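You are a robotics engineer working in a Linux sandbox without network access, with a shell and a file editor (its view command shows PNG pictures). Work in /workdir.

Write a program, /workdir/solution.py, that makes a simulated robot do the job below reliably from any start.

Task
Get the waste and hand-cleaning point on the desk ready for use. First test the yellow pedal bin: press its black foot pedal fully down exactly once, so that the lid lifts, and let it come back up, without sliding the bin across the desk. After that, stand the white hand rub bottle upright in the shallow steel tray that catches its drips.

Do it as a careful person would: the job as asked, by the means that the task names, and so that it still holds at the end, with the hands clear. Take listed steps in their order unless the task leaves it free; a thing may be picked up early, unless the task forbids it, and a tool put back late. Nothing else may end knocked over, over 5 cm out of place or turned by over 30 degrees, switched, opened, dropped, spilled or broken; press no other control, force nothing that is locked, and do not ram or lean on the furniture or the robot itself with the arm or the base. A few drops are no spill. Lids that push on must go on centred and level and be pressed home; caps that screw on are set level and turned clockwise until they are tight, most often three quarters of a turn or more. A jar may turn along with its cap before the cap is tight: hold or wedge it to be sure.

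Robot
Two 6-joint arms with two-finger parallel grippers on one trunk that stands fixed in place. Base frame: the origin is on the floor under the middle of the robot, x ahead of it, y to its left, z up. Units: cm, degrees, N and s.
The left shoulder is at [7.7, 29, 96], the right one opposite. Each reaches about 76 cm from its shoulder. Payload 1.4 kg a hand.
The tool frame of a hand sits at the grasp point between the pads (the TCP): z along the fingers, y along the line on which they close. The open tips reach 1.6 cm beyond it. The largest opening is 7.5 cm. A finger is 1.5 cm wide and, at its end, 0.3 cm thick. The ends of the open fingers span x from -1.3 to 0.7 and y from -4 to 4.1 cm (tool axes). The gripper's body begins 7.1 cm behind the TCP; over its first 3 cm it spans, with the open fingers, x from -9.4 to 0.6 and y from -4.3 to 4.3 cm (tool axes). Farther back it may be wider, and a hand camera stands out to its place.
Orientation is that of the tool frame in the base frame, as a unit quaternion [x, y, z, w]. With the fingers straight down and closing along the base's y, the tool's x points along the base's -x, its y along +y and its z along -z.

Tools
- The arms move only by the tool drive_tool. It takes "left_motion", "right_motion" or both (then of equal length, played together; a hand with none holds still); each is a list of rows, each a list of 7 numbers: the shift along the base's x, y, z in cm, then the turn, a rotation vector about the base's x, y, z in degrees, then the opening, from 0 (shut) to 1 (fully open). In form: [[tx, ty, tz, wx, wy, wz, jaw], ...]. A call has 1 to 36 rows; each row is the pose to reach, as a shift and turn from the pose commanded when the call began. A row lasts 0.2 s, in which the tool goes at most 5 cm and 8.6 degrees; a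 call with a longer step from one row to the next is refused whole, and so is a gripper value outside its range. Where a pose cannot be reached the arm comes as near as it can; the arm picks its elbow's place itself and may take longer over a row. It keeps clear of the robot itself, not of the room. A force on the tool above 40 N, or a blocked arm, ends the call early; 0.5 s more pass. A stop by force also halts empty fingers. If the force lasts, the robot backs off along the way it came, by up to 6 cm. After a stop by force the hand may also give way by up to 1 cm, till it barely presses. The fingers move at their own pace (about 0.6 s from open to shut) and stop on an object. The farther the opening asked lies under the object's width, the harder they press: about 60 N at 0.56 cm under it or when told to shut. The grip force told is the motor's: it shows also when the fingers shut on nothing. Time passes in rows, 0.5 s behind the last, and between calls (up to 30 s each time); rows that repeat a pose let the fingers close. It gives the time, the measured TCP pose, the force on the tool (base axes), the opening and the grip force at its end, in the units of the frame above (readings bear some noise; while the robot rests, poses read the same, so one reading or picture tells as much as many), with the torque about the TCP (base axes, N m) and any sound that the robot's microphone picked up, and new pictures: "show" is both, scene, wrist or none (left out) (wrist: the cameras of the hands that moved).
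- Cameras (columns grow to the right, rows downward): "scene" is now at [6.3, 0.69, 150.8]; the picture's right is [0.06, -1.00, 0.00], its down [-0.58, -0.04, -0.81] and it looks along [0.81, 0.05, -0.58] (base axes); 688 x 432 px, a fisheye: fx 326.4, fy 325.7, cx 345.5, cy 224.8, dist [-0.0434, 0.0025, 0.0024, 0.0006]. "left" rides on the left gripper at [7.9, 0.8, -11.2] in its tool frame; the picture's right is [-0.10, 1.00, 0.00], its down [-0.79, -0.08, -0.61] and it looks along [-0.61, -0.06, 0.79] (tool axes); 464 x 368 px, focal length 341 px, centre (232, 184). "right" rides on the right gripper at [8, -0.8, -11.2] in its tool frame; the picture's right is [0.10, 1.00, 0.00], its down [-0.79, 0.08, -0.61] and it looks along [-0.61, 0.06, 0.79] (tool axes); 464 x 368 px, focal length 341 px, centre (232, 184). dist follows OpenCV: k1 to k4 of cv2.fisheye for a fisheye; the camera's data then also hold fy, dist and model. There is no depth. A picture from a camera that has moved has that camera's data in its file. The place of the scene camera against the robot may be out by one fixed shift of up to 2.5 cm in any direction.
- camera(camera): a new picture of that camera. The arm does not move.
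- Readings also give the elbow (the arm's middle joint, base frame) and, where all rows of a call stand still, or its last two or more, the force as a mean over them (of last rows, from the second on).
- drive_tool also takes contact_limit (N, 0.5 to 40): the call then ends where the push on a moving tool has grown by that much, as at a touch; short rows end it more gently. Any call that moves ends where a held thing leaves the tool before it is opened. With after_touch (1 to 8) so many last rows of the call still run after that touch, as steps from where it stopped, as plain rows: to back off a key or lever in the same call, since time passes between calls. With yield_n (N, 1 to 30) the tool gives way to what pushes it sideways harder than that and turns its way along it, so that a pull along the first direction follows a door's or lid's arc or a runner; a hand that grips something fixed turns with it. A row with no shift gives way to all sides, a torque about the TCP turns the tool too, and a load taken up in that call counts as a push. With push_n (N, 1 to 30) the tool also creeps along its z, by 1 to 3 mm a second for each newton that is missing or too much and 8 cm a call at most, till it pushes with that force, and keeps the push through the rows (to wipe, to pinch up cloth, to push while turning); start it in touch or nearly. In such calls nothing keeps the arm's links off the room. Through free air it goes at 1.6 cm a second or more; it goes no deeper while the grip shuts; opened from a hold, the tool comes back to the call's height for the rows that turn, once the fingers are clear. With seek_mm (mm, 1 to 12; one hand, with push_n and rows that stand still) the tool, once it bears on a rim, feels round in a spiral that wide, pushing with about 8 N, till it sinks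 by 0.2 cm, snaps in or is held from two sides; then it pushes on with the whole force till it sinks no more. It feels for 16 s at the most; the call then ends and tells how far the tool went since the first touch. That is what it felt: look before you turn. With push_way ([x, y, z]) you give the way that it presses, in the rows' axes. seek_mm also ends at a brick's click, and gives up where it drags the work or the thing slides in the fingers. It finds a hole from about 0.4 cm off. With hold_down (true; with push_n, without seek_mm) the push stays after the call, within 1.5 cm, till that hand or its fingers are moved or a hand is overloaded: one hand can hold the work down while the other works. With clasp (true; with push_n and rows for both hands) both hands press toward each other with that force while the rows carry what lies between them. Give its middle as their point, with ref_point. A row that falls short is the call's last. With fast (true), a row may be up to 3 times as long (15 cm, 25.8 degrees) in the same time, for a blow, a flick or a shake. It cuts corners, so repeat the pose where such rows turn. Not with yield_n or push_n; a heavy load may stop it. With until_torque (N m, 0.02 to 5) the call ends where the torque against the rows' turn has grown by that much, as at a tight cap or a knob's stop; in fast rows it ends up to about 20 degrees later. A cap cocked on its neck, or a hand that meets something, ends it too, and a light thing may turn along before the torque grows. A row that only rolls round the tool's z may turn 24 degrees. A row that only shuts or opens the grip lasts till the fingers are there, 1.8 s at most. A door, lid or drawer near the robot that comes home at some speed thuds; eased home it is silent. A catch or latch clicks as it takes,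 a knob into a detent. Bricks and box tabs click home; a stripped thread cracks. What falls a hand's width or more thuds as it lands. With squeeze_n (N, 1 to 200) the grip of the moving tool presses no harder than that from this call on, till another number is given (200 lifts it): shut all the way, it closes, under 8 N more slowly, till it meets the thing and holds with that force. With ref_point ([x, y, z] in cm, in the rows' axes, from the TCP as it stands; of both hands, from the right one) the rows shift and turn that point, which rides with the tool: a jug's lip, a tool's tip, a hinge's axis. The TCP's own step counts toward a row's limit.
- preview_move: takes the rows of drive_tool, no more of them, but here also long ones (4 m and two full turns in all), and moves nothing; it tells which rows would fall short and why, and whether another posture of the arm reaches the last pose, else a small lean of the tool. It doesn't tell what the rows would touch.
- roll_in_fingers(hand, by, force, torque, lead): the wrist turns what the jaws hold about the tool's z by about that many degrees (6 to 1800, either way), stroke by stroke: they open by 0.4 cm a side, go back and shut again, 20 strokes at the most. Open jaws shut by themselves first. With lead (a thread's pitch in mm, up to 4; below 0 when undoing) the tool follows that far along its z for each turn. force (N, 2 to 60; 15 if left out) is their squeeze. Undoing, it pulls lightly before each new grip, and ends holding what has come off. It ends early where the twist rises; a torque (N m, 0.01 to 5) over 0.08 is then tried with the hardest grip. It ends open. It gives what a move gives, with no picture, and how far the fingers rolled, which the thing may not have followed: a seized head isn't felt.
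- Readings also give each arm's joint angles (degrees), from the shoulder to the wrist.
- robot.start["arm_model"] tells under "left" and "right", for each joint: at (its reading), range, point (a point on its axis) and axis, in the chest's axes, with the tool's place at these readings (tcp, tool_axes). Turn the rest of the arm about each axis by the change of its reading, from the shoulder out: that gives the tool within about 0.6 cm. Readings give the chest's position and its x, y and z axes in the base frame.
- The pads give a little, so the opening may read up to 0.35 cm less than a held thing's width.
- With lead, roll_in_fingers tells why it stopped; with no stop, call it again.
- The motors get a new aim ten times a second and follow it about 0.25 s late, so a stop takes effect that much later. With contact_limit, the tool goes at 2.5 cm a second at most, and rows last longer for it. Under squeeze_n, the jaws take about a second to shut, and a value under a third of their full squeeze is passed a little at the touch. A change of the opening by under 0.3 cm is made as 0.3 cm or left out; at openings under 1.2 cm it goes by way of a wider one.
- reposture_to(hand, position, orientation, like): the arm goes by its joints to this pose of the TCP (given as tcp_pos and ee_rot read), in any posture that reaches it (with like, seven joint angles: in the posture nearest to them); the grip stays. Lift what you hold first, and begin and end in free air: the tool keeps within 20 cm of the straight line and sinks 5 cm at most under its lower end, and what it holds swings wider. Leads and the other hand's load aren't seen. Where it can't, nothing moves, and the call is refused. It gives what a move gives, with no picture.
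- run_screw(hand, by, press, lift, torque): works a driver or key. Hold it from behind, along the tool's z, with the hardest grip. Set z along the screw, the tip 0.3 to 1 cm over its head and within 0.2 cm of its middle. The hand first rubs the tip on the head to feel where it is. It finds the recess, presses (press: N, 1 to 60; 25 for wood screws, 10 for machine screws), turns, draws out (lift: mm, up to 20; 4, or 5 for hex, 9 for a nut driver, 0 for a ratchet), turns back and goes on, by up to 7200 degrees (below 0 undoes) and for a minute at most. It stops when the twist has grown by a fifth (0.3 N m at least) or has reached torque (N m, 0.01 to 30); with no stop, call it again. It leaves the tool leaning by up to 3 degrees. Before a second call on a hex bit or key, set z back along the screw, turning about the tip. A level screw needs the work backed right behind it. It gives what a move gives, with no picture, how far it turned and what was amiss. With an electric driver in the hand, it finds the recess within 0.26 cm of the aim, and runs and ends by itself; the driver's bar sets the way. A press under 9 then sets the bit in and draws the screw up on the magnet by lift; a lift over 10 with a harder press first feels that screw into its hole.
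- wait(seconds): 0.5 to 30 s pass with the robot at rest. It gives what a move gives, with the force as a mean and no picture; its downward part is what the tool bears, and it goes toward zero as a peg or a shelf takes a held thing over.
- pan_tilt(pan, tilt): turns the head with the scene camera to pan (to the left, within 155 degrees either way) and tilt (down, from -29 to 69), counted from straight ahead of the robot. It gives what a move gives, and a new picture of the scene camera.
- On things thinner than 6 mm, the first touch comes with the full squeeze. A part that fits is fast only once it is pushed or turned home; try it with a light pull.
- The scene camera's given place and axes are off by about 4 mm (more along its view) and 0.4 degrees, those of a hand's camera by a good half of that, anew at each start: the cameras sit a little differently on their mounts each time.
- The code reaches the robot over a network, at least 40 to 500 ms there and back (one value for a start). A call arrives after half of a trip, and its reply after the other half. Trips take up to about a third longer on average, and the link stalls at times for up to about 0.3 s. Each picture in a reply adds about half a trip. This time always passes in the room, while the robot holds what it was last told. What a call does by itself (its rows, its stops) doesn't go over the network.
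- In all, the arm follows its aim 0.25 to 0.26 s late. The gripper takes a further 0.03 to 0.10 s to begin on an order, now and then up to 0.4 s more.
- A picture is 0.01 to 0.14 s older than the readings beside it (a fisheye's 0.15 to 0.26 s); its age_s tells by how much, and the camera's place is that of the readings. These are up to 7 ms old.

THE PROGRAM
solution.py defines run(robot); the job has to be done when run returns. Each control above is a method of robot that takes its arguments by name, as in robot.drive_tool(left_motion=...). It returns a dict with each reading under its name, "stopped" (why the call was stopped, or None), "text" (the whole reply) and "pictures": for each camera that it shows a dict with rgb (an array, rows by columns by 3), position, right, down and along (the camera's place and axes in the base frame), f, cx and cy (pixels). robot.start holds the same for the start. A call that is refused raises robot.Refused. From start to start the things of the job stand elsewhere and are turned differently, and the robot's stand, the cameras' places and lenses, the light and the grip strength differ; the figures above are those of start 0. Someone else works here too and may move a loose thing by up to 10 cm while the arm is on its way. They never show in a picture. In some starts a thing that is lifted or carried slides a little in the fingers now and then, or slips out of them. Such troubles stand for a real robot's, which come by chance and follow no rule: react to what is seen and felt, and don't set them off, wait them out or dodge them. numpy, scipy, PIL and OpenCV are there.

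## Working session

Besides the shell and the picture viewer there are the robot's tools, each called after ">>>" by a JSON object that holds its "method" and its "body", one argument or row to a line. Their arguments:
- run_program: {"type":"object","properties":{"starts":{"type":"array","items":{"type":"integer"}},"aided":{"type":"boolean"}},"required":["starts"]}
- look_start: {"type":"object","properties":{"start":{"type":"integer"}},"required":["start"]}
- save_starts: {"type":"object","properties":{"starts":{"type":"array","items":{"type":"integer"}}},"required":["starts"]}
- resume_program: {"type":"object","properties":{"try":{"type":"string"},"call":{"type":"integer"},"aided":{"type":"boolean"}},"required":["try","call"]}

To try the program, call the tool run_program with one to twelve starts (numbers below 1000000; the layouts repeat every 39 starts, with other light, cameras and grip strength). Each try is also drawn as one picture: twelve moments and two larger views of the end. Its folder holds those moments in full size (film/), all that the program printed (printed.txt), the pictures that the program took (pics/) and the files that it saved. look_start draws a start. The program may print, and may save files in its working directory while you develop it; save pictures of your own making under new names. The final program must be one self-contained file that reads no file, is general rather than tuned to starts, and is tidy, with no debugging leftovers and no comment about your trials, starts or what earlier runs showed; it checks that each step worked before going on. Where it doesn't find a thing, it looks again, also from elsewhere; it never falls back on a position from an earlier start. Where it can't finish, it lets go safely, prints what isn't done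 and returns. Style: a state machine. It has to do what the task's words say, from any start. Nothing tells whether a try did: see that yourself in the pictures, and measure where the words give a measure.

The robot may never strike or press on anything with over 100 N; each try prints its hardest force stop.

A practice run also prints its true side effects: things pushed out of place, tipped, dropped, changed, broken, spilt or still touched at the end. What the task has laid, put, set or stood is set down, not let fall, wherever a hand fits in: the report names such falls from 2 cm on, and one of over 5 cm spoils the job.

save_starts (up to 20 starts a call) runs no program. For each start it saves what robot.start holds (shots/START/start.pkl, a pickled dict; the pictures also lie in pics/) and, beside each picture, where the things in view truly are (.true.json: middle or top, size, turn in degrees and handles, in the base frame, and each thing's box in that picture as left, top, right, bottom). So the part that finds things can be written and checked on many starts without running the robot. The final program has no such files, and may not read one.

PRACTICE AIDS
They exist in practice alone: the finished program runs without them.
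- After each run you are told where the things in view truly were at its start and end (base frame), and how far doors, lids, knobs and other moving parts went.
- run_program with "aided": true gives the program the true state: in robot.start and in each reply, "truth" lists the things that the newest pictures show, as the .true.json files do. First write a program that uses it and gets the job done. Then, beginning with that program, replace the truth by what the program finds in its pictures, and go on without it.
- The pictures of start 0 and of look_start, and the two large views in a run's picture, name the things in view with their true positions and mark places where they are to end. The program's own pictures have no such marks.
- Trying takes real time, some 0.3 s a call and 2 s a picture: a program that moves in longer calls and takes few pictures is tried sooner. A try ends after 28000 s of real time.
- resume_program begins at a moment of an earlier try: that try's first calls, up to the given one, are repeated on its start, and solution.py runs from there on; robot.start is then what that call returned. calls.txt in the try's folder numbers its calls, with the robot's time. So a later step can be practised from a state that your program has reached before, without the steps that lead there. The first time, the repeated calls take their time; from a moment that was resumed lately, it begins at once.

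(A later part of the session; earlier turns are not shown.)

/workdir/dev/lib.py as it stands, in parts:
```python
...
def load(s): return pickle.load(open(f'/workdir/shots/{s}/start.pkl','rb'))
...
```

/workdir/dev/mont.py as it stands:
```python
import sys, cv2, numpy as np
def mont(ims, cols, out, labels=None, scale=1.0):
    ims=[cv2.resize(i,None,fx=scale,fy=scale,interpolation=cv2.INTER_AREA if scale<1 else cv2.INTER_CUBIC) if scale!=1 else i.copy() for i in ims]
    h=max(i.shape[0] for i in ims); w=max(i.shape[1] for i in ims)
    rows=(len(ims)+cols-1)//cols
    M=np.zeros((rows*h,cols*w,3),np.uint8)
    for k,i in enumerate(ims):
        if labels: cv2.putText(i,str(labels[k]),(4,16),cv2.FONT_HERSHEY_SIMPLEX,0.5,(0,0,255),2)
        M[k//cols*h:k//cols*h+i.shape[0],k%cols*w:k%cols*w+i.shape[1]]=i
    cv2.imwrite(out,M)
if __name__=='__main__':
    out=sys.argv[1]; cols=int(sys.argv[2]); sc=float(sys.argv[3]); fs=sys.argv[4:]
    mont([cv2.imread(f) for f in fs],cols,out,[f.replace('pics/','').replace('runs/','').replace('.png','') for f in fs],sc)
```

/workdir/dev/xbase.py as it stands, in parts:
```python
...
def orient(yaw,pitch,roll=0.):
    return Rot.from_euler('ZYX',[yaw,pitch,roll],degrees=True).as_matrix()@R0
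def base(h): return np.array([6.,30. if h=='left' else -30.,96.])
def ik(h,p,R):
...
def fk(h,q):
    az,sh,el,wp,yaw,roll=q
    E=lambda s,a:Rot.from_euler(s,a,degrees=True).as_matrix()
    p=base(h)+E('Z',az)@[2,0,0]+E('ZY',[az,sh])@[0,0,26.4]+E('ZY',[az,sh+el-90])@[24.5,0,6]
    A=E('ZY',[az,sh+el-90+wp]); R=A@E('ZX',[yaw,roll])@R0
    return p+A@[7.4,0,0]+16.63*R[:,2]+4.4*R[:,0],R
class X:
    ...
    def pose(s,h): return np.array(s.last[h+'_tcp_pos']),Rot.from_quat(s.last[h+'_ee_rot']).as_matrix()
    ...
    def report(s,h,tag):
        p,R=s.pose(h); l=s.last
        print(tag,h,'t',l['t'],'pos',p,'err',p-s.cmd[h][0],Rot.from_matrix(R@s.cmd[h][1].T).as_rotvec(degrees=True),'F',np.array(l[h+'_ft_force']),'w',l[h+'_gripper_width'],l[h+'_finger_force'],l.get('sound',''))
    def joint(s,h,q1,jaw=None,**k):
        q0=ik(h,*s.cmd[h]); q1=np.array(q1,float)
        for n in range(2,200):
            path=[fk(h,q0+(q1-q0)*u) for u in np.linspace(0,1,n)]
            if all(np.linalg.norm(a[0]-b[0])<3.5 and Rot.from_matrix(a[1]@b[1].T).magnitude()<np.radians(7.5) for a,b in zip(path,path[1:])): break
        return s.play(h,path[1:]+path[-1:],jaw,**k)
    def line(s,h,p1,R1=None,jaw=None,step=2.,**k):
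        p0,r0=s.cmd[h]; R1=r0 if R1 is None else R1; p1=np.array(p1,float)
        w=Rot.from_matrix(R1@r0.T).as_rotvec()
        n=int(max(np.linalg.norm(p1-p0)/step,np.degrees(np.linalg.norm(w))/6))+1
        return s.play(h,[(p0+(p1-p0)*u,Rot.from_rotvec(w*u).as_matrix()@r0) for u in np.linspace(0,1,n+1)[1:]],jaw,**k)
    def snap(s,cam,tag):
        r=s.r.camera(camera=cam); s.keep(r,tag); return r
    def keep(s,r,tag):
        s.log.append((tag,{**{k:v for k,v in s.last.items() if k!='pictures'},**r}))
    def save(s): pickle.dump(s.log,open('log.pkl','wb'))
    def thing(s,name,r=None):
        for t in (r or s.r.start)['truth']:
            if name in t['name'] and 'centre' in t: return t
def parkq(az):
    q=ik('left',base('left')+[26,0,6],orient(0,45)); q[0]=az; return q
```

View /workdir/view/z.png

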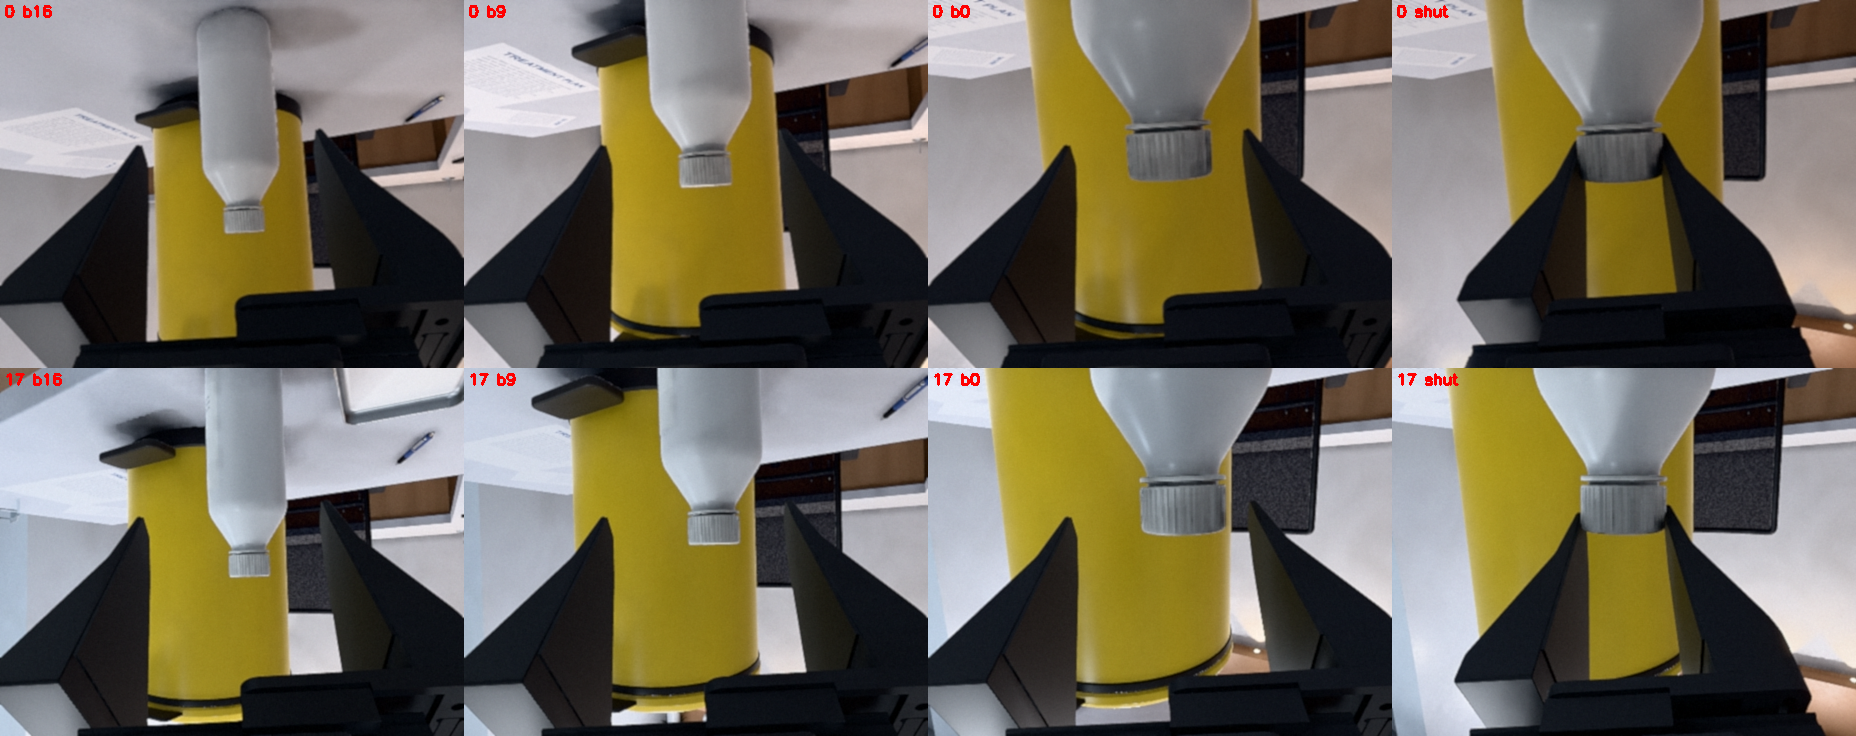

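```bash
cd /workdir; cat >> dev/xbase.py <<'E'
def jac(h,q):
    p,R=fk(h,q); J=np.zeros((6,6))
    for i in range(6):
        d=np.zeros(6); d[i]=0.01; p1,R1=fk(h,q+d)
        J[:3,i]=(p1-p)/100/np.radians(.01); J[3:,i]=Rot.from_matrix(R1@R.T).as_rotvec()/np.radians(.01)
    return J
K=np.array([80,80,80,10,10,10.])
def loaded(h,p,R,F,at=np.zeros(3)):
    q=ik(h,p,R); F=np.array(F,float)
    return fk(h,q+np.degrees(jac(h,q).T@np.r_[F,np.cross(at/100,F)]/K))
E
cat > dev/x4.py <<'E'
def run(robot):
    x=X(robot)
    x.joint('left',parkq(65),tag='park')
    x.joint('right',parkq(-55),jaw=0.,tag='park')
    r=robot.pan_tilt(pan=0,tilt=45); x.keep(r,'survey')
    P=x.thing('pedal',r)
    h='right'; top=np.array(P['handles'][0]); ax=np.array(P['pivot'])-top; ax[2]=0; ax/=np.linalg.norm(ax); top=top-0.8*ax
    d=top-base(h); az=np.degrees(np.arctan2(d[1],d[0]))
    for pit in range(52,20,-1):
        R=orient(az,pit,0 if pit>45 else -40); tip=top-1.6*R[:,2]
        qs=[ik(h,tip+[0,0,z],R) for z in(-2.6,3)]
        if all(q is not None and q[2]>36 for q in qs): break
    print('pitch',pit,qs)
    fw=np.array([np.cos(np.radians(az)),np.sin(np.radians(az)),0])
    x.joint(h,parkq(az))
    x.joint(h,ik(h,tip+[0,0,8]-12*fw,R),tag='far'); x.snap(h,'far')
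    x.line(h,tip+[0,0,3],tag='hover'); x.snap(h,'hover')
    D=[]
    for F in range(2,31,2):
        ref=np.array([tip[0],tip[1],x.pose(h)[0][2]-0.3])
        if ik(h,ref,R) is None: break
        r=x.line(h,*loaded(h,ref,R,[0,0,-F],1.6*R[:,2]),step=.5,tag='F%d'%F,show='wrist')
        x.keep(r,'F%d'%F); now=x.thing('pedal',r)['now']
        D.append((F,x.cmd[h],{k:v for k,v in r.items() if k!='pictures'},now))
        print('  #',F,'now',now,'d',x.pose(h)[0]-tip,Rot.from_matrix(x.pose(h)[1]@R.T).as_rotvec(degrees=True),'F',r[h+'_ft_force'])
        if r['stopped']: break
    x.snap('scene','down')
    x.line(h,tip+[0,0,4],R,step=0.5,tag='up'); x.snap('scene','up')
    x.line(h,tip+[0,0,8]-12*fw)
    x.save(); pickle.dump(D,open('D.pkl','wb'))
E
cat dev/xbase.py dev/x4.py | sed "s/^        print(tag,h,'t'/        print(file=open('moves.txt','a'),*(tag,h,'t'/; s/l.get('sound',''))/l.get('sound','')))/" > solution.py
```

```text
(no output)
```

>>> {"method": "run_program", "body": {
  "starts": [0,17],
  "aided": true
}}

```text
start 0: the program ran to its end; ended at 49 s after 25 calls; force stops 1, the hardest at 41 N; side effects: none; picture: runs/008_start0/film.png
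truly, at the start (base frame, cm): soiled waste bin pedal middle [73.6, -9.7, 78.9], turned to -0.0 degrees (shut 0.0, open 6.0); hand rub bottle middle [66.0, 3.2, 84.5], turned 83.0 degrees
truly, at the end (base frame, cm): soiled waste bin pedal middle [73.6, -9.7, 78.9], turned to -0.0 degrees (shut 0.0, open 6.0); hand rub bottle middle [66.0, 3.2, 84.5], turned 83.0 degrees; instrument tray top [69.9, 28.9, 75.3], turned 12.0 degrees; soiled waste bin middle [88.6, -9.1, 92.2], turned -88.0 degrees; treatment plan sheet middle [80.3, -41.4, 75.0], its own corners [[67.8, -54.7, 75.0], [88.6, -57.6, 75.1], [92.7, -28.2, 75.1], [71.9, -25.3, 75.0]], 100% lying open; soiled waste bin lid middle [88.5, -9.1, 111.3], turned to -0.0 degrees (shut 0.0, open 94.0); instrument tray middle [69.9, 28.9, 75.9], turned 12.0 degrees
truly, parts that move: soiled waste bin pedal turns from 0 (shut) to 6 (open) degrees: -0 at the start, -0 to -0 on the way, -0 at the end; soiled waste bin lid turns from 0 (shut) to 94 (open) degrees: -0 at the start, -0 to -0 on the way, -0 at the end
pitch 40 [array([ 19.76,  76.64,  41.44,  11.95,  -2.15, -38.2 ]), array([ 19.76,  71.68,  38.53,  19.82,  -2.15, -38.2 ])]
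  # 2 now -0.0 d [-0.86 -0.25  2.16] [-0.64  2.68 -0.06] F [-12.6, -5.1, 1.7]
  # 4 now -0.0 d [-1.92 -0.35 -1.2 ] [-1.4   5.72  0.43] F [-0.7, 0.1, 1.7]
  # 6 now -0.0 d [-2.4  -0.51 -2.85] [-1.9   6.68  0.09] F [-4.9, -0.5, 10.1]
  # 8 now -0.0 d [-2.43 -0.45 -3.11] [-2.86  6.49 -0.64] F [-15.0, -3.5, 16.9]
  # 10 now -0.0 d [-2.42 -0.45 -3.27] [-3.14  6.58 -0.76] F [-13.6, -2.2, 19.6]
  # 12 now -0.0 d [-2.53 -0.38 -3.4 ] [-3.22  6.57 -0.85] F [-5.8, 0.3, 20.8]
  # 14 now -0.0 d [-2.58 -0.35 -3.52] [-3.46  6.72 -0.83] F [-7.2, 0.3, 23.2]
  # 16 now -0.0 d [-2.61 -0.37 -3.68] [-3.51  6.81 -0.84] F [-9.4, -1.3, 24.1]
  # 18 now -0.0 d [-2.86 -0.34 -4.08] [-3.75  7.23 -0.84] F [-3.0, 1.5, 26.4]
  # 20 now -0.0 d [-3.13 -0.46 -4.85] [-4.26  8.22 -0.89] F [-8.5, 0.8, 28.5]
  # 22 now -0.0 d [-3.18 -0.44 -5.07] [-4.31  8.31 -0.9 ] F [-11.3, -0.2, 33.4]
  # 24 now -0.0 d [-3.26 -0.39 -5.23] [-4.55  8.46 -0.87] F [-4.3, 3.6, 35.0]
STOP stopped in row 5 (right hand): the force on the tool passed its limit at 41 N (the readings are from after the stop); the commanded pose is now the measured one []
  # 26 now -0.0 d [-2.06 -0.77 -2.95] [-5.23  4.44 -2.52] F [-20.8, -7.0, 9.9]

start 17: the program ran to its end; ended at 44 s after 24 calls; force stops 1, the hardest at 41 N; side effects: none; picture: runs/008_start17/film.png
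truly, at the start (base frame, cm): soiled waste bin pedal middle [56.3, -13.3, 78.9], turned to -0.0 degrees (shut 0.0, open 6.0); hand rub bottle middle [54.7, 4.4, 84.5], turned 10.0 degrees; instrument tray top [60.4, 17.3, 75.3], turned -8.0 degrees; instrument tray middle [60.4, 17.3, 75.9], turned -8.0 degrees
truly, at the end (base frame, cm): soiled waste bin pedal middle [56.3, -13.3, 78.9], turned to -0.0 degrees (shut 0.0, open 6.0); hand rub bottle middle [54.7, 4.4, 84.5], turned 10.0 degrees; instrument tray top [60.4, 17.3, 75.3], turned -8.0 degrees; soiled waste bin middle [71.3, -12.9, 92.2], turned -89.0 degrees; soiled waste bin lid middle [71.2, -12.9, 111.3], turned to -0.0 degrees (shut 0.0, open 94.0); instrument tray middle [60.4, 17.3, 75.9], turned -8.0 degrees
truly, parts that move: soiled waste bin pedal turns from 0 (shut) to 6 (open) degrees: -0 at the start, -0 to -0 on the way, -0 at the end; soiled waste bin lid turns from 0 (shut) to 94 (open) degrees: -0 at the start, -0 to -0 on the way, -0 at the end
pitch 52 [array([18.73, 42.68, 99.58, -0.26,  0.  ,  0.  ]), array([18.73, 35.93, 96.42,  9.65,  0.  ,  0.  ])]
  # 2 now -0.0 d [-0.75 -0.33  2.48] [-0.55  1.52 -0.19] F [-0.1, -0.3, 0.0]
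  # 4 now -0.0 d [-1.49 -0.52  0.72] [-1.2   3.72 -0.04] F [2.2, 0.6, 2.5]
  # 6 now -0.0 d [-2.84 -0.94 -2.3 ] [-2.34  6.81  0.01] F [-3.2, -1.4, 2.7]
  # 8 now -0.0 d [-3.26 -1.2  -3.95] [-2.57  7.76 -0.14] F [-6.2, -0.5, 13.1]
  # 10 now -0.0 d [-3.34 -1.11 -4.11] [-2.62  7.86 -0.02] F [-11.0, -4.3, 22.6]
  # 12 now -0.0 d [-3.37 -1.11 -4.18] [-2.71  7.96 -0.16] F [-10.1, -4.1, 26.0]
  # 14 now -0.0 d [-3.38 -1.18 -4.25] [-2.68  8.22 -0.02] F [-9.7, -4.1, 28.7]
  # 16 now -0.0 d [-3.52 -1.16 -4.46] [-2.7   8.33 -0.02] F [-6.9, -1.9, 29.6]
  # 18 now -0.0 d [-3.66 -1.18 -4.79] [-2.86  8.67 -0.05] F [-7.7, -1.9, 31.6]
  # 20 now -0.0 d [-3.78 -1.19 -4.88] [-2.81  9.01  0.  ] F [-9.3, -4.1, 34.3]
  # 22 now -0.0 d [-3.96 -1.24 -5.06] [-2.89  9.48  0.01] F [-7.7, -4.0, 36.6]
STOP stopped in row 4 (right hand): the force on the tool passed its limit at 41 N (the readings are from after the stop); the commanded pose is now the measured one []
  # 24 now -0.0 d [-3.16 -1.09 -3.85] [-2.22  7.67 -0.02] F [-2.3, -0.8, 5.7]
```

```bash
cd /workdir/dev; cat > t2.py <<'E'
from xbase import *
import sys
for run in sys.argv[1:]:
    D=pickle.load(open(f'../runs/{run}/D.pkl','rb'))
    E=[];T=[]
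    for F,cmd,r,now in D:
        if r['stopped']: continue
        p,R=np.array(r['right_tcp_pos']),Rot.from_quat(r['right_ee_rot']).as_matrix()
        j=r['right_joint angles']; q=np.array([j[0],j[1],j[3],j[4],90-j[5],j[6]])
        E.append(q-ik('right',*cmd)); T.append(jac('right',q).T@np.r_[r['right_ft_force'],r['right_ft_torque']])
    E=np.array(E);T=np.array(T)
    print(run); print(np.hstack([E,T])[::2])
    for i in range(6):
        a=np.polyfit(np.radians(E[:,i]),T[:,i],1); print(i,a,np.std(T[:,i]-np.polyval(a,np.radians(E[:,i]))).round(3),end=' | ')
    print()
E
python3 t2.py 008_start0 008_start17
```

```text
008_start0
[[  0.04  -0.6   -0.11  -0.08  -0.1   -0.05  -0.81   0.62   2.17   2.2   -0.49   0.16]
 [  0.24  -4.02  -0.75   0.99  -0.5   -0.35   0.59  -5.35  -2.44  -0.23  -0.25  -0.1 ]
 [  0.74  -7.04  -3.24  -0.19  -2.8   -0.65   1.14  -9.78  -3.88   0.19  -0.64  -0.07]
 [  0.94  -9.13  -3.97  -4.16  -3.71  -1.14   1.43 -13.15  -6.78  -1.47  -0.61  -0.25]
 [  1.04 -11.22  -4.58  -7.94  -4.31  -1.64   1.42 -16.06  -9.15  -2.83  -0.57  -0.41]
 [  1.14 -13.31  -6.59  -9.61  -5.01  -2.13   2.07 -18.76  -9.54  -2.03  -0.77  -0.41]]
0 [123.99  -0.47] 0.404 | 1 [85.8   0.88] 0.502 | 2 [94.12  0.38] 1.257 | 3 [18.41  0.31] 0.785 | 4 [ 5.27 -0.27] 0.147 | 5 [14.08  0.05] 0.066 | 
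008_start17
[[ -0.03  -0.84   0.46  -0.64  -0.1    0.    -0.16  -0.07  -0.03  -0.05  -0.04   0.03]
 [  0.07  -0.67  -0.05   0.01   0.     0.    -0.12  -0.63   0.54   0.57  -0.02  -0.02]
 [ -0.03  -6.26  -1.63   3.32   0.     0.1   -0.29  -7.8   -1.48   1.06  -0.05   0.03]
 [ -0.03  -7.72  -2.85   1.16   0.     0.1   -0.39 -10.85  -3.68   0.26  -0.14  -0.02]
 [  0.07  -9.06  -3.37  -1.61   0.1    0.1    0.34 -12.55  -5.32  -0.5    0.21   0.06]
 [ -0.03 -10.81  -4.37  -3.17   0.4    0.1   -0.64 -14.59  -6.31  -0.66  -0.17  -0.01]]
0 [-91.53  -0.12] 0.355 | 1 [79.63  0.27] 0.443 | 2 [77.41 -0.2 ] 0.634 | 3 [14.09  0.01] 0.316 | 4 [-12.36   0.01] 0.134 | 5 [10.23  0.  ] 0.037 | 
```

```bash
cd /workdir
cat > dev/mk.sh <<'E'
#!/bin/bash
cd /workdir; cat dev/xbase.py dev/$1 | sed "s/^        print(tag,h,'t'/        print(file=open('moves.txt','a'),*(tag,h,'t'/; s/l.get('sound',''))/l.get('sound','')))/" > solution.py
E
chmod +x dev/mk.sh
python3 - <<'E'
s=open('dev/x4.py').read()
s=s.replace("""    D=[]
    for F in range(2,31,2):
        ref=np.array([tip[0],tip[1],x.pose(h)[0][2]-0.3])""","""    D=[]
    x.line(h,tip+[0,0,-0.3],step=.4,tag='touch'); x.snap(h,'touch')
    for F in range(5,34,3):
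        ref=np.array([tip[0],tip[1],x.pose(h)[0][2]])""")
s=s.replace("print('  #',F,'now',now,'d',x.pose(h)[0]-tip,Rot.from_matrix(x.pose(h)[1]@R.T).as_rotvec(degrees=True),'F',r[h+'_ft_force'])","print(F,now,(x.pose(h)[0]-tip).round(1),Rot.from_matrix(x.pose(h)[1]@R.T).as_rotvec(degrees=True).round(1),r[h+'_ft_force'])")
s=s.replace("step=.5,tag='F%d'%F","step=.7,tag='F%d'%F")
open('dev/x4.py','w').write(s)
E
dev/mk.sh x4.py
```

```text
(no output)
```

>>> {"method": "run_program", "body": {
  "starts": [0,17],
  "aided": true
}}

```text
start 0: the program ran to its end; ended at 38 s after 20 calls; force stops 1, the hardest at 48 N; side effects: none; picture: runs/009_start0/film.png
truly, at the start (base frame, cm): soiled waste bin pedal middle [73.6, -9.7, 78.9], turned to -0.0 degrees (shut 0.0, open 6.0); hand rub bottle middle [66.0, 3.2, 84.5], turned 83.0 degrees
truly, at the end (base frame, cm): soiled waste bin pedal middle [73.6, -9.7, 78.9], turned to -0.0 degrees (shut 0.0, open 6.0); hand rub bottle middle [66.0, 3.2, 84.5], turned 83.0 degrees; instrument tray top [69.9, 28.9, 75.3], turned 12.0 degrees; soiled waste bin middle [88.6, -9.1, 92.2], turned -88.0 degrees; treatment plan sheet middle [80.3, -41.4, 75.0], its own corners [[67.8, -54.7, 75.0], [88.6, -57.6, 75.1], [92.7, -28.2, 75.1], [71.9, -25.3, 75.0]], 100% lying open; soiled waste bin lid middle [88.5, -9.1, 111.3], turned to -0.0 degrees (shut 0.0, open 94.0)
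truly, parts that move: soiled waste bin pedal turns from 0 (shut) to 6 (open) degrees: -0 at the start, -0 to 3.2 on the way, -0 at the end; soiled waste bin lid turns from 0 (shut) to 94 (open) degrees: -0 at the start, -0 to 33.2 on the way, -0 at the end
pitch 40 [array([ 19.76,  76.64,  41.44,  11.95,  -2.15, -38.2 ]), array([ 19.76,  71.68,  38.53,  19.82,  -2.15, -38.2 ])]
5 0.0 [-0.   0.1  1.8] [-0.2  0.  -0. ] [-8.8, -2.7, 5.7]
8 0.0 [-0.3 -0.1  1.6] [-0.5  0.7 -0. ] [2.1, 0.9, 7.5]
11 0.0 [-0.5 -0.1  1.3] [-0.8  1.2  0.1] [-5.2, -1.8, 11.5]
14 0.4 [-0.5 -0.2  0.8] [-1.   1.2 -0.1] [-2.0, 0.0, 14.0]
17 3.2 [-0.6 -0.2 -0.6] [-1.   1.6  0.1] [4.7, 2.8, 14.2]
STOP stopped in row 5 (right hand): the force on the tool passed its limit at 48 N (the readings are from after the stop); the commanded pose is now the measured one []
20 -0.0 [-1.3 -0.3 -2.4] [-1.6  3.5  0.2] [-2.4, -0.5, 2.0]

start 17: the program ran to its end; ended at 51 s after 25 calls; force stops 0; side effects: none; picture: runs/009_start17/film.png
truly, at the start (base frame, cm): soiled waste bin pedal middle [56.3, -13.3, 78.9], turned to -0.0 degrees (shut 0.0, open 6.0); hand rub bottle middle [54.7, 4.4, 84.5], turned 10.0 degrees; instrument tray top [60.4, 17.3, 75.3], turned -8.0 degrees; instrument tray middle [60.4, 17.3, 75.9], turned -8.0 degrees
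truly, at the end (base frame, cm): soiled waste bin pedal middle [56.3, -13.3, 78.9], turned to -0.0 degrees (shut 0.0, open 6.0); hand rub bottle middle [54.7, 4.4, 84.5], turned 10.0 degrees; instrument tray top [60.4, 17.3, 75.3], turned -8.0 degrees; soiled waste bin middle [71.3, -12.9, 92.2], turned -89.0 degrees; soiled waste bin lid middle [71.2, -12.9, 111.3], turned to -0.0 degrees (shut 0.0, open 94.0); instrument tray middle [60.4, 17.3, 75.9], turned -8.0 degrees
truly, parts that move: soiled waste bin pedal turns from 0 (shut) to 6 (open) degrees: -0 at the start, -0 to 6.5 on the way, -0 at the end; soiled waste bin lid turns from 0 (shut) to 94 (open) degrees: -0 at the start, -0 to 30.4 on the way, -0 at the end
pitch 52 [array([18.73, 42.68, 99.58, -0.26,  0.  ,  0.  ]), array([18.73, 35.93, 96.42,  9.65,  0.  ,  0.  ])]
5 0.0 [0.2 0.  0.6] [ 0.1 -0.4  0. ] [-4.0, -1.4, 4.4]
8 0.0 [ 0.2 -0.   0.5] [ 0.1 -0.4 -0.1] [3.1, 0.9, 6.8]
11 0.0 [ 0.  -0.   0.3] [ 0.  -0.1  0. ] [2.0, -0.1, 10.3]
14 0.1 [-0.1 -0.   0.2] [-0.2  0.3 -0. ] [0.4, -0.3, 12.0]
17 0.9 [-0.2 -0.  -0.3] [-0.1  0.5  0. ] [-0.2, -0.1, 15.0]
20 2.9 [-0.4 -0.2 -1.4] [-0.3  0.9 -0. ] [3.6, 0.7, 14.5]
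23 6.5 [-0.8 -0.3 -3.2] [-0.7  2.2 -0.1] [3.5, 1.3, 16.9]
26 6.5 [-1.1 -0.3 -3.8] [-0.8  2.5  0. ] [1.1, -0.4, 25.7]
29 6.5 [-1.1 -0.2 -4. ] [-0.7  2.7  0.2] [-3.5, -1.5, 33.3]
32 6.5 [-1.1 -0.4 -4. ] [-0.6  3.   0.1] [-0.2, 0.7, 35.7]
```

```bash
cd /workdir; python3 - <<'E'
import pickle,cv2,sys
sys.path.insert(0,'dev')
from mont import mont
ims=[];lab=[]
for s,tags in ((0,('touch','F14','F17','F20')),(17,('touch','F20','F23','F32'))):
  L=pickle.load(open(f'runs/009_start{s}/log.pkl','rb'))
  for t,r in L:
    for c,p in r['pictures'].items():
        if c=='right' and t in tags: ims.append(p['rgb'][...,::-1]); lab.append(f'{s} {t}')
for t,r in L:
    print(t,[(k['name'][-5:],k['now']) for k in r['truth'] if 'now' in k],end='; ')
    for c,p in r['pictures'].items():
        if c=='scene' and t in('down','up'): ims.append(p['rgb'][0:368,150:614,::-1]); lab.append(f'{s} {t}')
mont(ims,5,'view/z.png',lab,scale=0.8)
E
```

```text
survey [('pedal', -0.0)]; far [('pedal', -0.0), ('n lid', -0.0)]; hover [('pedal', -0.0), ('n lid', -0.0)]; touch [('pedal', -0.0), ('n lid', -0.0)]; F5 [('pedal', 0.0), ('n lid', -0.0)]; F8 [('pedal', 0.0), ('n lid', -0.0)]; F11 [('pedal', 0.0), ('n lid', -0.0)]; F14 [('pedal', 0.1), ('n lid', 0.5)]; F17 [('pedal', 0.9), ('n lid', 9.1)]; F20 [('pedal', 2.9), ('n lid', 30.4)]; F23 [('pedal', 6.5)]; F26 [('pedal', 6.5)]; F29 [('pedal', 6.5)]; F32 [('pedal', 6.5)]; down [('pedal', 6.5)]; up [('pedal', -0.0), ('n lid', -0.0)]; 
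```

View /workdir/view/z.png

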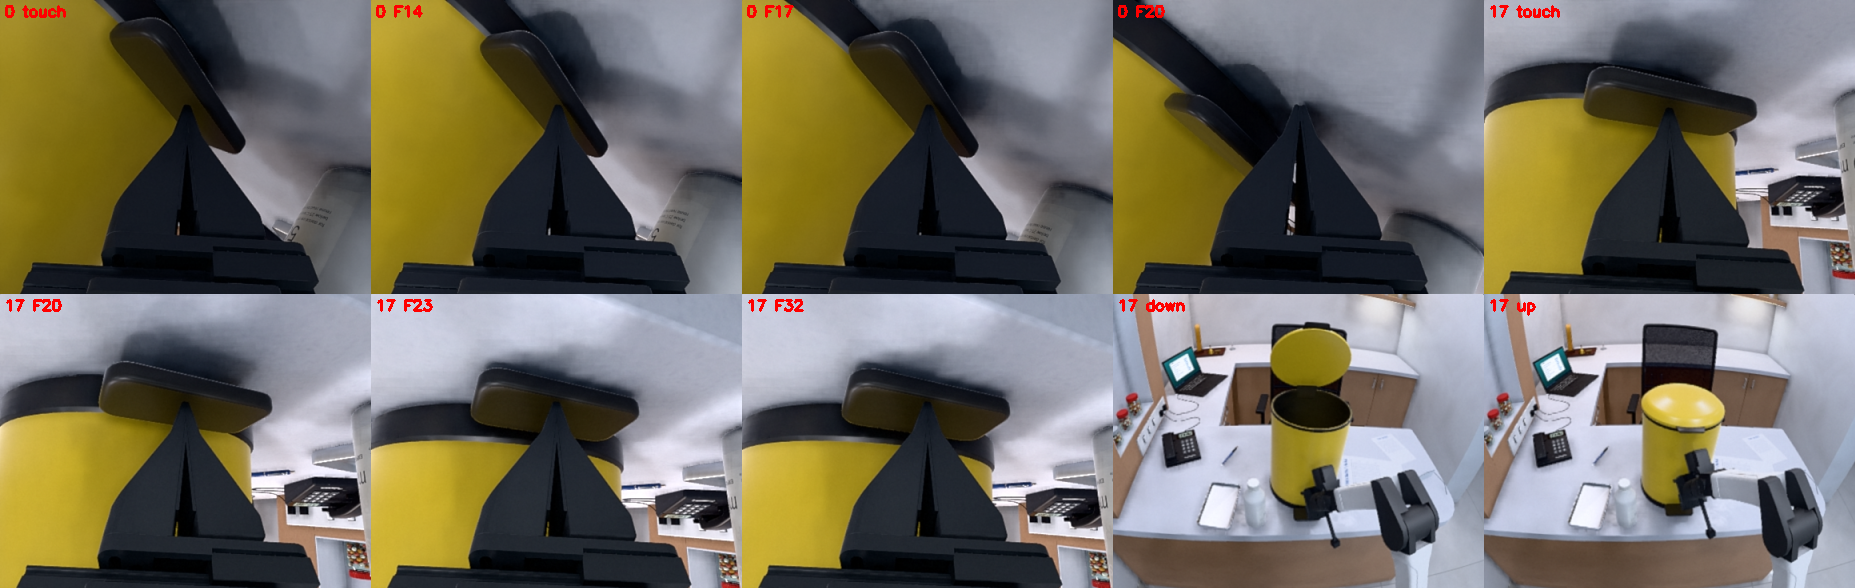

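```bash
cd /workdir
mkdir -p dev/src; cat > dev/src/20_view.py <<'E'
# ---------------------------------------------------------------- pictures

class View:
    """A picture together with the camera that took it."""

    def __init__(self, picture, shift=(0.0, 0.0, 0.0)):
        self.rgb = np.asarray(picture["rgb"], np.float32)
        self.eye = np.asarray(picture["position"], float) + shift
        self.axes = np.array([picture["right"], picture["down"], picture["along"]], float)
        self.focal = np.array([picture["f"], picture.get("fy", picture["f"])], float)
        self.centre = np.array([picture["cx"], picture["cy"]], float) - 0.5
        self.dist = picture["dist"] if picture.get("model") == "fisheye" else None
        self.size = np.array(self.rgb.shape[1::-1])
        self.hidden = np.zeros(self.rgb.shape[:2], np.uint8)

    def project(self, points):
        local = (np.asarray(points, float) - self.eye) @ self.axes.T
        if self.dist is None:
            scale = 1.0 / np.maximum(local[..., 2], 1e-3)
        else:
            radius = np.hypot(local[..., 0], local[..., 1]) + 1e-9
            angle = np.arctan2(radius, local[..., 2])
            scale = angle * np.polyval([*self.dist[::-1], 1.0], angle ** 2) / radius
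        return local[..., :2] * scale[..., None] * self.focal + self.centre

    def ray(self, pixel):
        flat = (np.asarray(pixel, float) - self.centre) / self.focal
        if self.dist is not None:
            bent = angle = np.linalg.norm(flat) + 1e-9
            for _ in range(8):
                angle = bent / np.polyval([*self.dist[::-1], 1.0], angle ** 2)
            return np.append(flat / bent * np.sin(angle), np.cos(angle)) @ self.axes
        return unit(np.append(flat, 1.0)) @ self.axes

    def shows(self, pixels, margin=3):
        """Which pixels lie in the picture and are not covered by anything known."""
        inside = np.all((pixels >= margin) & (pixels <= self.size - 1 - margin), axis=-1)
        index = np.clip(np.rint(pixels), 0, self.size - 1).astype(int)
        return inside & (self.hidden[index[..., 1], index[..., 0]] == 0)

    def cover(self, solids, margin):
        """Mark what lies behind these convex solids as not to be seen."""
        for solid in solids:
            pixels = np.clip(self.project(solid), -2000, 2000)
            hull = cv2.convexHull(np.rint(pixels).astype(np.int32))
            cv2.fillConvexPoly(self.hidden, hull, 1)
            cv2.polylines(self.hidden, [hull], True, 1, 2 * margin + 1)

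    @cached_property
    def tone(self):
        """Logarithmic colour, in which an edge is as strong in shade as in light."""
        return np.log(cv2.GaussianBlur(self.rgb, (0, 0), 0.8) + 25.0)

    @cached_property
    def yellow(self):
        red, green, blue = np.moveaxis(cv2.GaussianBlur(self.rgb, (0, 0), 0.8), -1, 0)
        return (np.minimum(red, green) - blue - np.maximum(red - 1.3 * green, 0) * 3) / (red + 60.0)


def sample(image, pixels):
    """Values of an image at an array of sub-pixel places."""
    x, y = pixels[..., 0], pixels[..., 1]
    if image.ndim == 2:
        return ndimage.map_coordinates(image, [y, x], order=1, mode="nearest")
    return np.stack([sample(image[..., k], pixels) for k in range(image.shape[2])], axis=-1)


def outline(eye, solids, spacing=0.012):
    """Points on the joint silhouette of convex solids seen from eye, and its direction there."""
    ahead = unit(np.concatenate(solids).mean(axis=0) - eye)
    right = unit(np.cross(ahead, UP))
    axes = np.array([right, np.cross(ahead, right), ahead])

    def flatten(points):
        local = (points - eye) @ axes.T
        return local[:, :2] / np.maximum(local[:, 2:], 0.5)

    hulls = [ConvexHull(flatten(solid)) for solid in solids]
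    points, ways = [], []
    for solid, hull in zip(solids, hulls):
        loop = np.append(hull.vertices, hull.vertices[0])
        rays = unit(solid[loop] - eye)
        along = np.append(0.0, np.cumsum(np.linalg.norm(np.diff(rays, axis=0), axis=1)))
        at = np.arange(spacing / 2, along[-1], spacing)
        point = np.stack([np.interp(at, along, solid[loop, k]) for k in range(3)], axis=1)
        way = unit(np.diff(solid[loop], axis=0)[np.searchsorted(along, at) - 1])
        keep = np.ones(len(at), bool)
        for other in hulls:
            if other is not hull:
                sides = flatten(point) @ other.equations[:, :2].T + other.equations[:, 2]
                keep &= sides.max(axis=1) > 1e-4
        points.append(point[keep])
        ways.append(way[keep])
    return np.concatenate(points), np.concatenate(ways)


def in_picture(view, points, ways):
    """Pixels of outline points, and the outward normals there."""
    pixels = view.project(points)
    along = unit(view.project(points + 0.05 * ways) - pixels)
    return pixels, np.stack([along[..., 1], -along[..., 0]], axis=-1)


def find_edges(image, pixels, normals, reach, sign):
    """Offset along each normal to the best edge within reach, and that edge's strength.

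    sign is +1 where the image rises outwards, -1 where it falls and 0 where it may do either.
    """
    steps = np.arange(-reach - 1.5, reach + 1.6, 0.5)
    along = np.stack([-normals[:, 1], normals[:, 0]], axis=1)
    line = pixels[:, None] + steps[None, :, None] * normals[:, None]
    profile = sum(sample(image, line + side * along[:, None]) for side in (-1.2, 0.0, 1.2)) / 3
    slope = np.atleast_3d(profile[:, 4:] - profile[:, :-4]) / 2
    strength = np.maximum(sign * slope.mean(axis=2), 0) if sign else np.sqrt((slope ** 2).mean(axis=2))
    steps = steps[2:-2]
    before, here, after = strength[:, :-2], strength[:, 1:-1], strength[:, 2:]
    merit = np.sqrt(here) * np.exp(-0.5 * (steps[1:-1] / reach) ** 2) * ((here >= before) & (here > after))
    rows, best = np.arange(len(pixels)), merit.argmax(axis=1)
    before, here, after = before[rows, best], here[rows, best], after[rows, best]
    fraction = np.clip(0.5 * (after - before) / np.maximum(2 * here - before - after, 1e-9), -0.5, 0.5)
    return steps[1:-1][best] + 0.5 * fraction, here * (merit[rows, best] > 0)


class Part(NamedTuple):
    """Convex solids whose joint outline is an edge in the picture."""
    solids: list
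    image: np.ndarray
    sign: int
    faint: float
    behind: tuple = ()


def fit_outlines(view, parts, place, guess, spread, reaches):
    """Move a model till its outlines lie on the picture's edges.

    place(values, k) gives rotation and origin of part k; guess and spread are what is known of the
    values beforehand. Returns the values and, for each part, the share of its outline that fits.
    """
    values = np.array(guess, float)

    def placed(values, k, points):
        rotation, origin = place(values, k)
        return points @ rotation.T + origin

    for reach in reaches:
        found = []
        for k, part in enumerate(parts):
            rotation, origin = place(values, k)
            points, ways = outline(view.eye, [placed(values, k, s) for s in part.solids])
            pixels, normals = in_picture(view, points, ways)
            seen = view.shows(pixels)
            for j in part.behind:
                for solid in parts[j].solids:
                    sides = ConvexHull(view.project(placed(values, j, solid))).equations
                    seen &= (pixels @ sides[:, :2].T + sides[:, 2]).max(axis=1) > 2.0
            pixels, normals = pixels[seen], normals[seen]
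            offset, strength = find_edges(part.image, pixels, normals, reach, part.sign)
            found.append(((points[seen] - origin) @ rotation, pixels + offset[:, None] * normals,
                          normals, strength > part.faint))

        def misses(values):
            return [np.sum((view.project(placed(values, k, points)) - edges) * normals, axis=1)[good]
                    for k, (points, edges, normals, good) in enumerate(found)]

        soft = max(0.5, reach / 4)
        for _ in range(4):
            miss = np.concatenate(misses(values))
            slopes = np.stack([(np.concatenate(misses(values + step)) - miss) / 1e-3
                               for step in 1e-3 * np.diag(spread)], axis=1)
            weight = 0.25 / soft ** 2 / (1 + (miss / soft) ** 2)
            values -= spread * np.linalg.solve((slopes.T * weight) @ slopes + np.eye(len(values)),
                                               slopes.T @ (weight * miss) + (values - guess) / spread)
    shares = [np.sum(np.abs(miss) < 1.2) / max(len(item[0]), 20) for miss, item in zip(misses(values), found)]
    return values, shares


E
cat > dev/src/00_head.py <<'E'
"""Test the pedal bin once, then stand the hand rub bottle in its drip tray.

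Lengths are in cm, angles in degrees and forces in N, all in the robot's base frame.
"""
from functools import cached_property
from itertools import product
from typing import NamedTuple

import cv2
import numpy as np
from scipy import ndimage
from scipy.spatial import ConvexHull
from scipy.spatial.transform import Rotation

UP = np.array([0.0, 0.0, 1.0])


def unit(vectors):
    return vectors / (np.linalg.norm(vectors, axis=-1, keepdims=True) + 1e-12)


def turned(axes, *angles):
    """Rotation matrices for turns about the named axes, one after the other."""
    angles = np.stack(np.broadcast_arrays(*angles), axis=-1)
    matrices = Rotation.from_euler(axes, angles.reshape(-1, len(axes)), degrees=True).as_matrix()
    return matrices.reshape(*angles.shape[:-1], 3, 3)


def heading(angle):
    return np.array([np.cos(np.radians(angle)), np.sin(np.radians(angle)), 0.0])


def bearing(vector):
    return np.degrees(np.arctan2(vector[1], vector[0]))


def lathe(*profile):
    """Points of a solid of revolution about z, given as (radius, height) pairs."""
    angle = np.radians(np.arange(0, 360, 5))
    return np.concatenate([np.stack([r * np.cos(angle), r * np.sin(angle), np.full_like(angle, h)], axis=1)
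                           for r, h in profile])


def slab(length, width, corner, *profile):
    """Points of a plate with rounded corners, given as (inset, height) pairs."""
    angle = np.radians(np.arange(5, 360, 10))
    way = np.stack([np.cos(angle), np.sin(angle)], axis=1)
    core = np.sign(way) * [length / 2 - corner, width / 2 - corner]
    return np.concatenate([np.column_stack([core + (corner - inset) * way, np.full_like(angle, h)])
                           for inset, h in profile])


E
cat > dev/build.py <<'E'
import glob,sys
src=''.join(open(f).read() for f in sorted(glob.glob('/workdir/dev/src/*.py')))
open('/workdir/dev/S.py','w').write(src)
if len(sys.argv)>1:
    open('/workdir/solution.py','w').write(src+''.join('\n\n'+open('/workdir/dev/'+f).read() for f in sys.argv[1:] if f!='final'))
E
cd dev; python3 build.py; cat > t3.py <<'E'
# shape calibration of bin foot and pedal from hand-camera pictures
from S import *
import pickle; from mont import mont
from scipy.optimize import minimize
np.set_printoptions(precision=2,suppress=True,linewidth=200)
data=[]
for run in('007_start0','007_start17','009_start0','009_start17'):
    L=pickle.load(open(f'../runs/{run}/log.pkl','rb'))
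    P=[t for t in L[0][1]['truth'] if 'pedal' in t['name']][0]
    a=bearing(np.array(P['pivot'])-P['centre']); c=np.array(P['centre'])+15*heading(a); c[2]=75
    for t,r in L:
        if t in('far','mid','hover') and 'right' in r['pictures']: data.append((run+t,r,c,a))
def parts(v,s):
    rw,rr,hr,w,front,depth,cor,th,rt=s
    ped=slab(depth,w,cor,(.3,4.4-th),(0,4.4-th+.3),(0,4.1),(.3,4.4))+[-front+depth/2,0,0]
    return [Part([ped],v.tone,1,0.02),Part([lathe((rw,hr),(rt,33))],v.yellow,-1,0.02,(0,)),Part([lathe((rr,0),(rr,hr))],v.tone,1,0.03,(0,1))]
def fit(d,s,g=None,reaches=(30,20,12,8,4,2)):
    n,r,c,a=d; v=View(r['pictures']['right']); tcp=np.array(r['right_tcp_pos'])
    cv2.fillConvexPoly(v.hidden,np.array([[232,122],[110,262],[0,320],[0,368],[464,368],[464,320],[345,262]]),1)
    def place(x,k):
        R=Rotation.from_rotvec(x[3:],degrees=True).as_matrix()
        return R@turned('Z',a),tcp+R@(c-tcp)+x[:3]
    ps=parts(v,s)
    x,sh=fit_outlines(v,ps,place,np.zeros(6),np.array([1,1,1,4,4,4.]),reaches)
    return v,ps,place,x,sh
def draw(v,ps,place,x,z=1):
    im=cv2.resize(v.rgb.astype(np.uint8)[...,::-1],None,fx=z,fy=z,interpolation=cv2.INTER_CUBIC); im=(255*(im/255.)**0.7).astype(np.uint8)
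    for k,p in enumerate(ps):
        R,o=place(x,k); pts,w=outline(v.eye,[s@R.T+o for s in p.solids]); uv=v.project(pts)
        for u in uv[v.shows(uv)]: cv2.circle(im,(int(round((u[0]+.5)*z-.5)),int(round((u[1]+.5)*z-.5))),1,[(0,0,255),(255,0,0),(0,200,0)][k%3],-1)
    return im
if __name__=='__main__':
    s=[12.2,12.5,2.6,8.5,17.5,5.0,1.2,1.0,12.2]; ims=[]
    for d in data:
        v,ps,place,x,sh=fit(d,s); print(d[0],x,np.array(sh)); ims.append(draw(v,ps,place,x))
    mont(ims[:8],4,'../view/z.png')
E
python3 t3.py
```

```text
007_start0far [-0.63  0.31  2.03  3.17 -0.48 -2.16] [0.89 0.97 0.2 ]
007_start0mid [-0.35 -1.24  0.79  6.17 -3.96  0.67] [0.9  0.91 0.4 ]
007_start0hover [-0.33 -1.13  1.12  5.92 -3.86  0.54] [1.   0.82 0.3 ]
007_start17far [-0.11 -0.56 -0.1  -0.18 -2.53  0.99] [0.81 0.66 0.41]
007_start17mid [-0.26 -0.28  0.1  -0.26 -2.59  1.19] [0.77 0.73 0.34]
007_start17hover [-0.31 -0.13  0.2  -0.16 -2.56  1.3 ] [0.75 0.74 0.62]
009_start0far [-0.4  -0.09 -0.87  5.03  0.81  0.83] [0.77 0.   0.1 ]
009_start0hover [ 1.19  0.33 -0.9   3.88  7.08 -0.98] [0.53 0.05 0.  ]
009_start17far [-0.3  -0.46 -0.47 -0.13 -3.84  0.89] [0.45 0.61 0.78]
009_start17hover [-0.34 -0.18  0.16 -0.17 -2.64  1.36] [0.76 0.75 0.57]
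```

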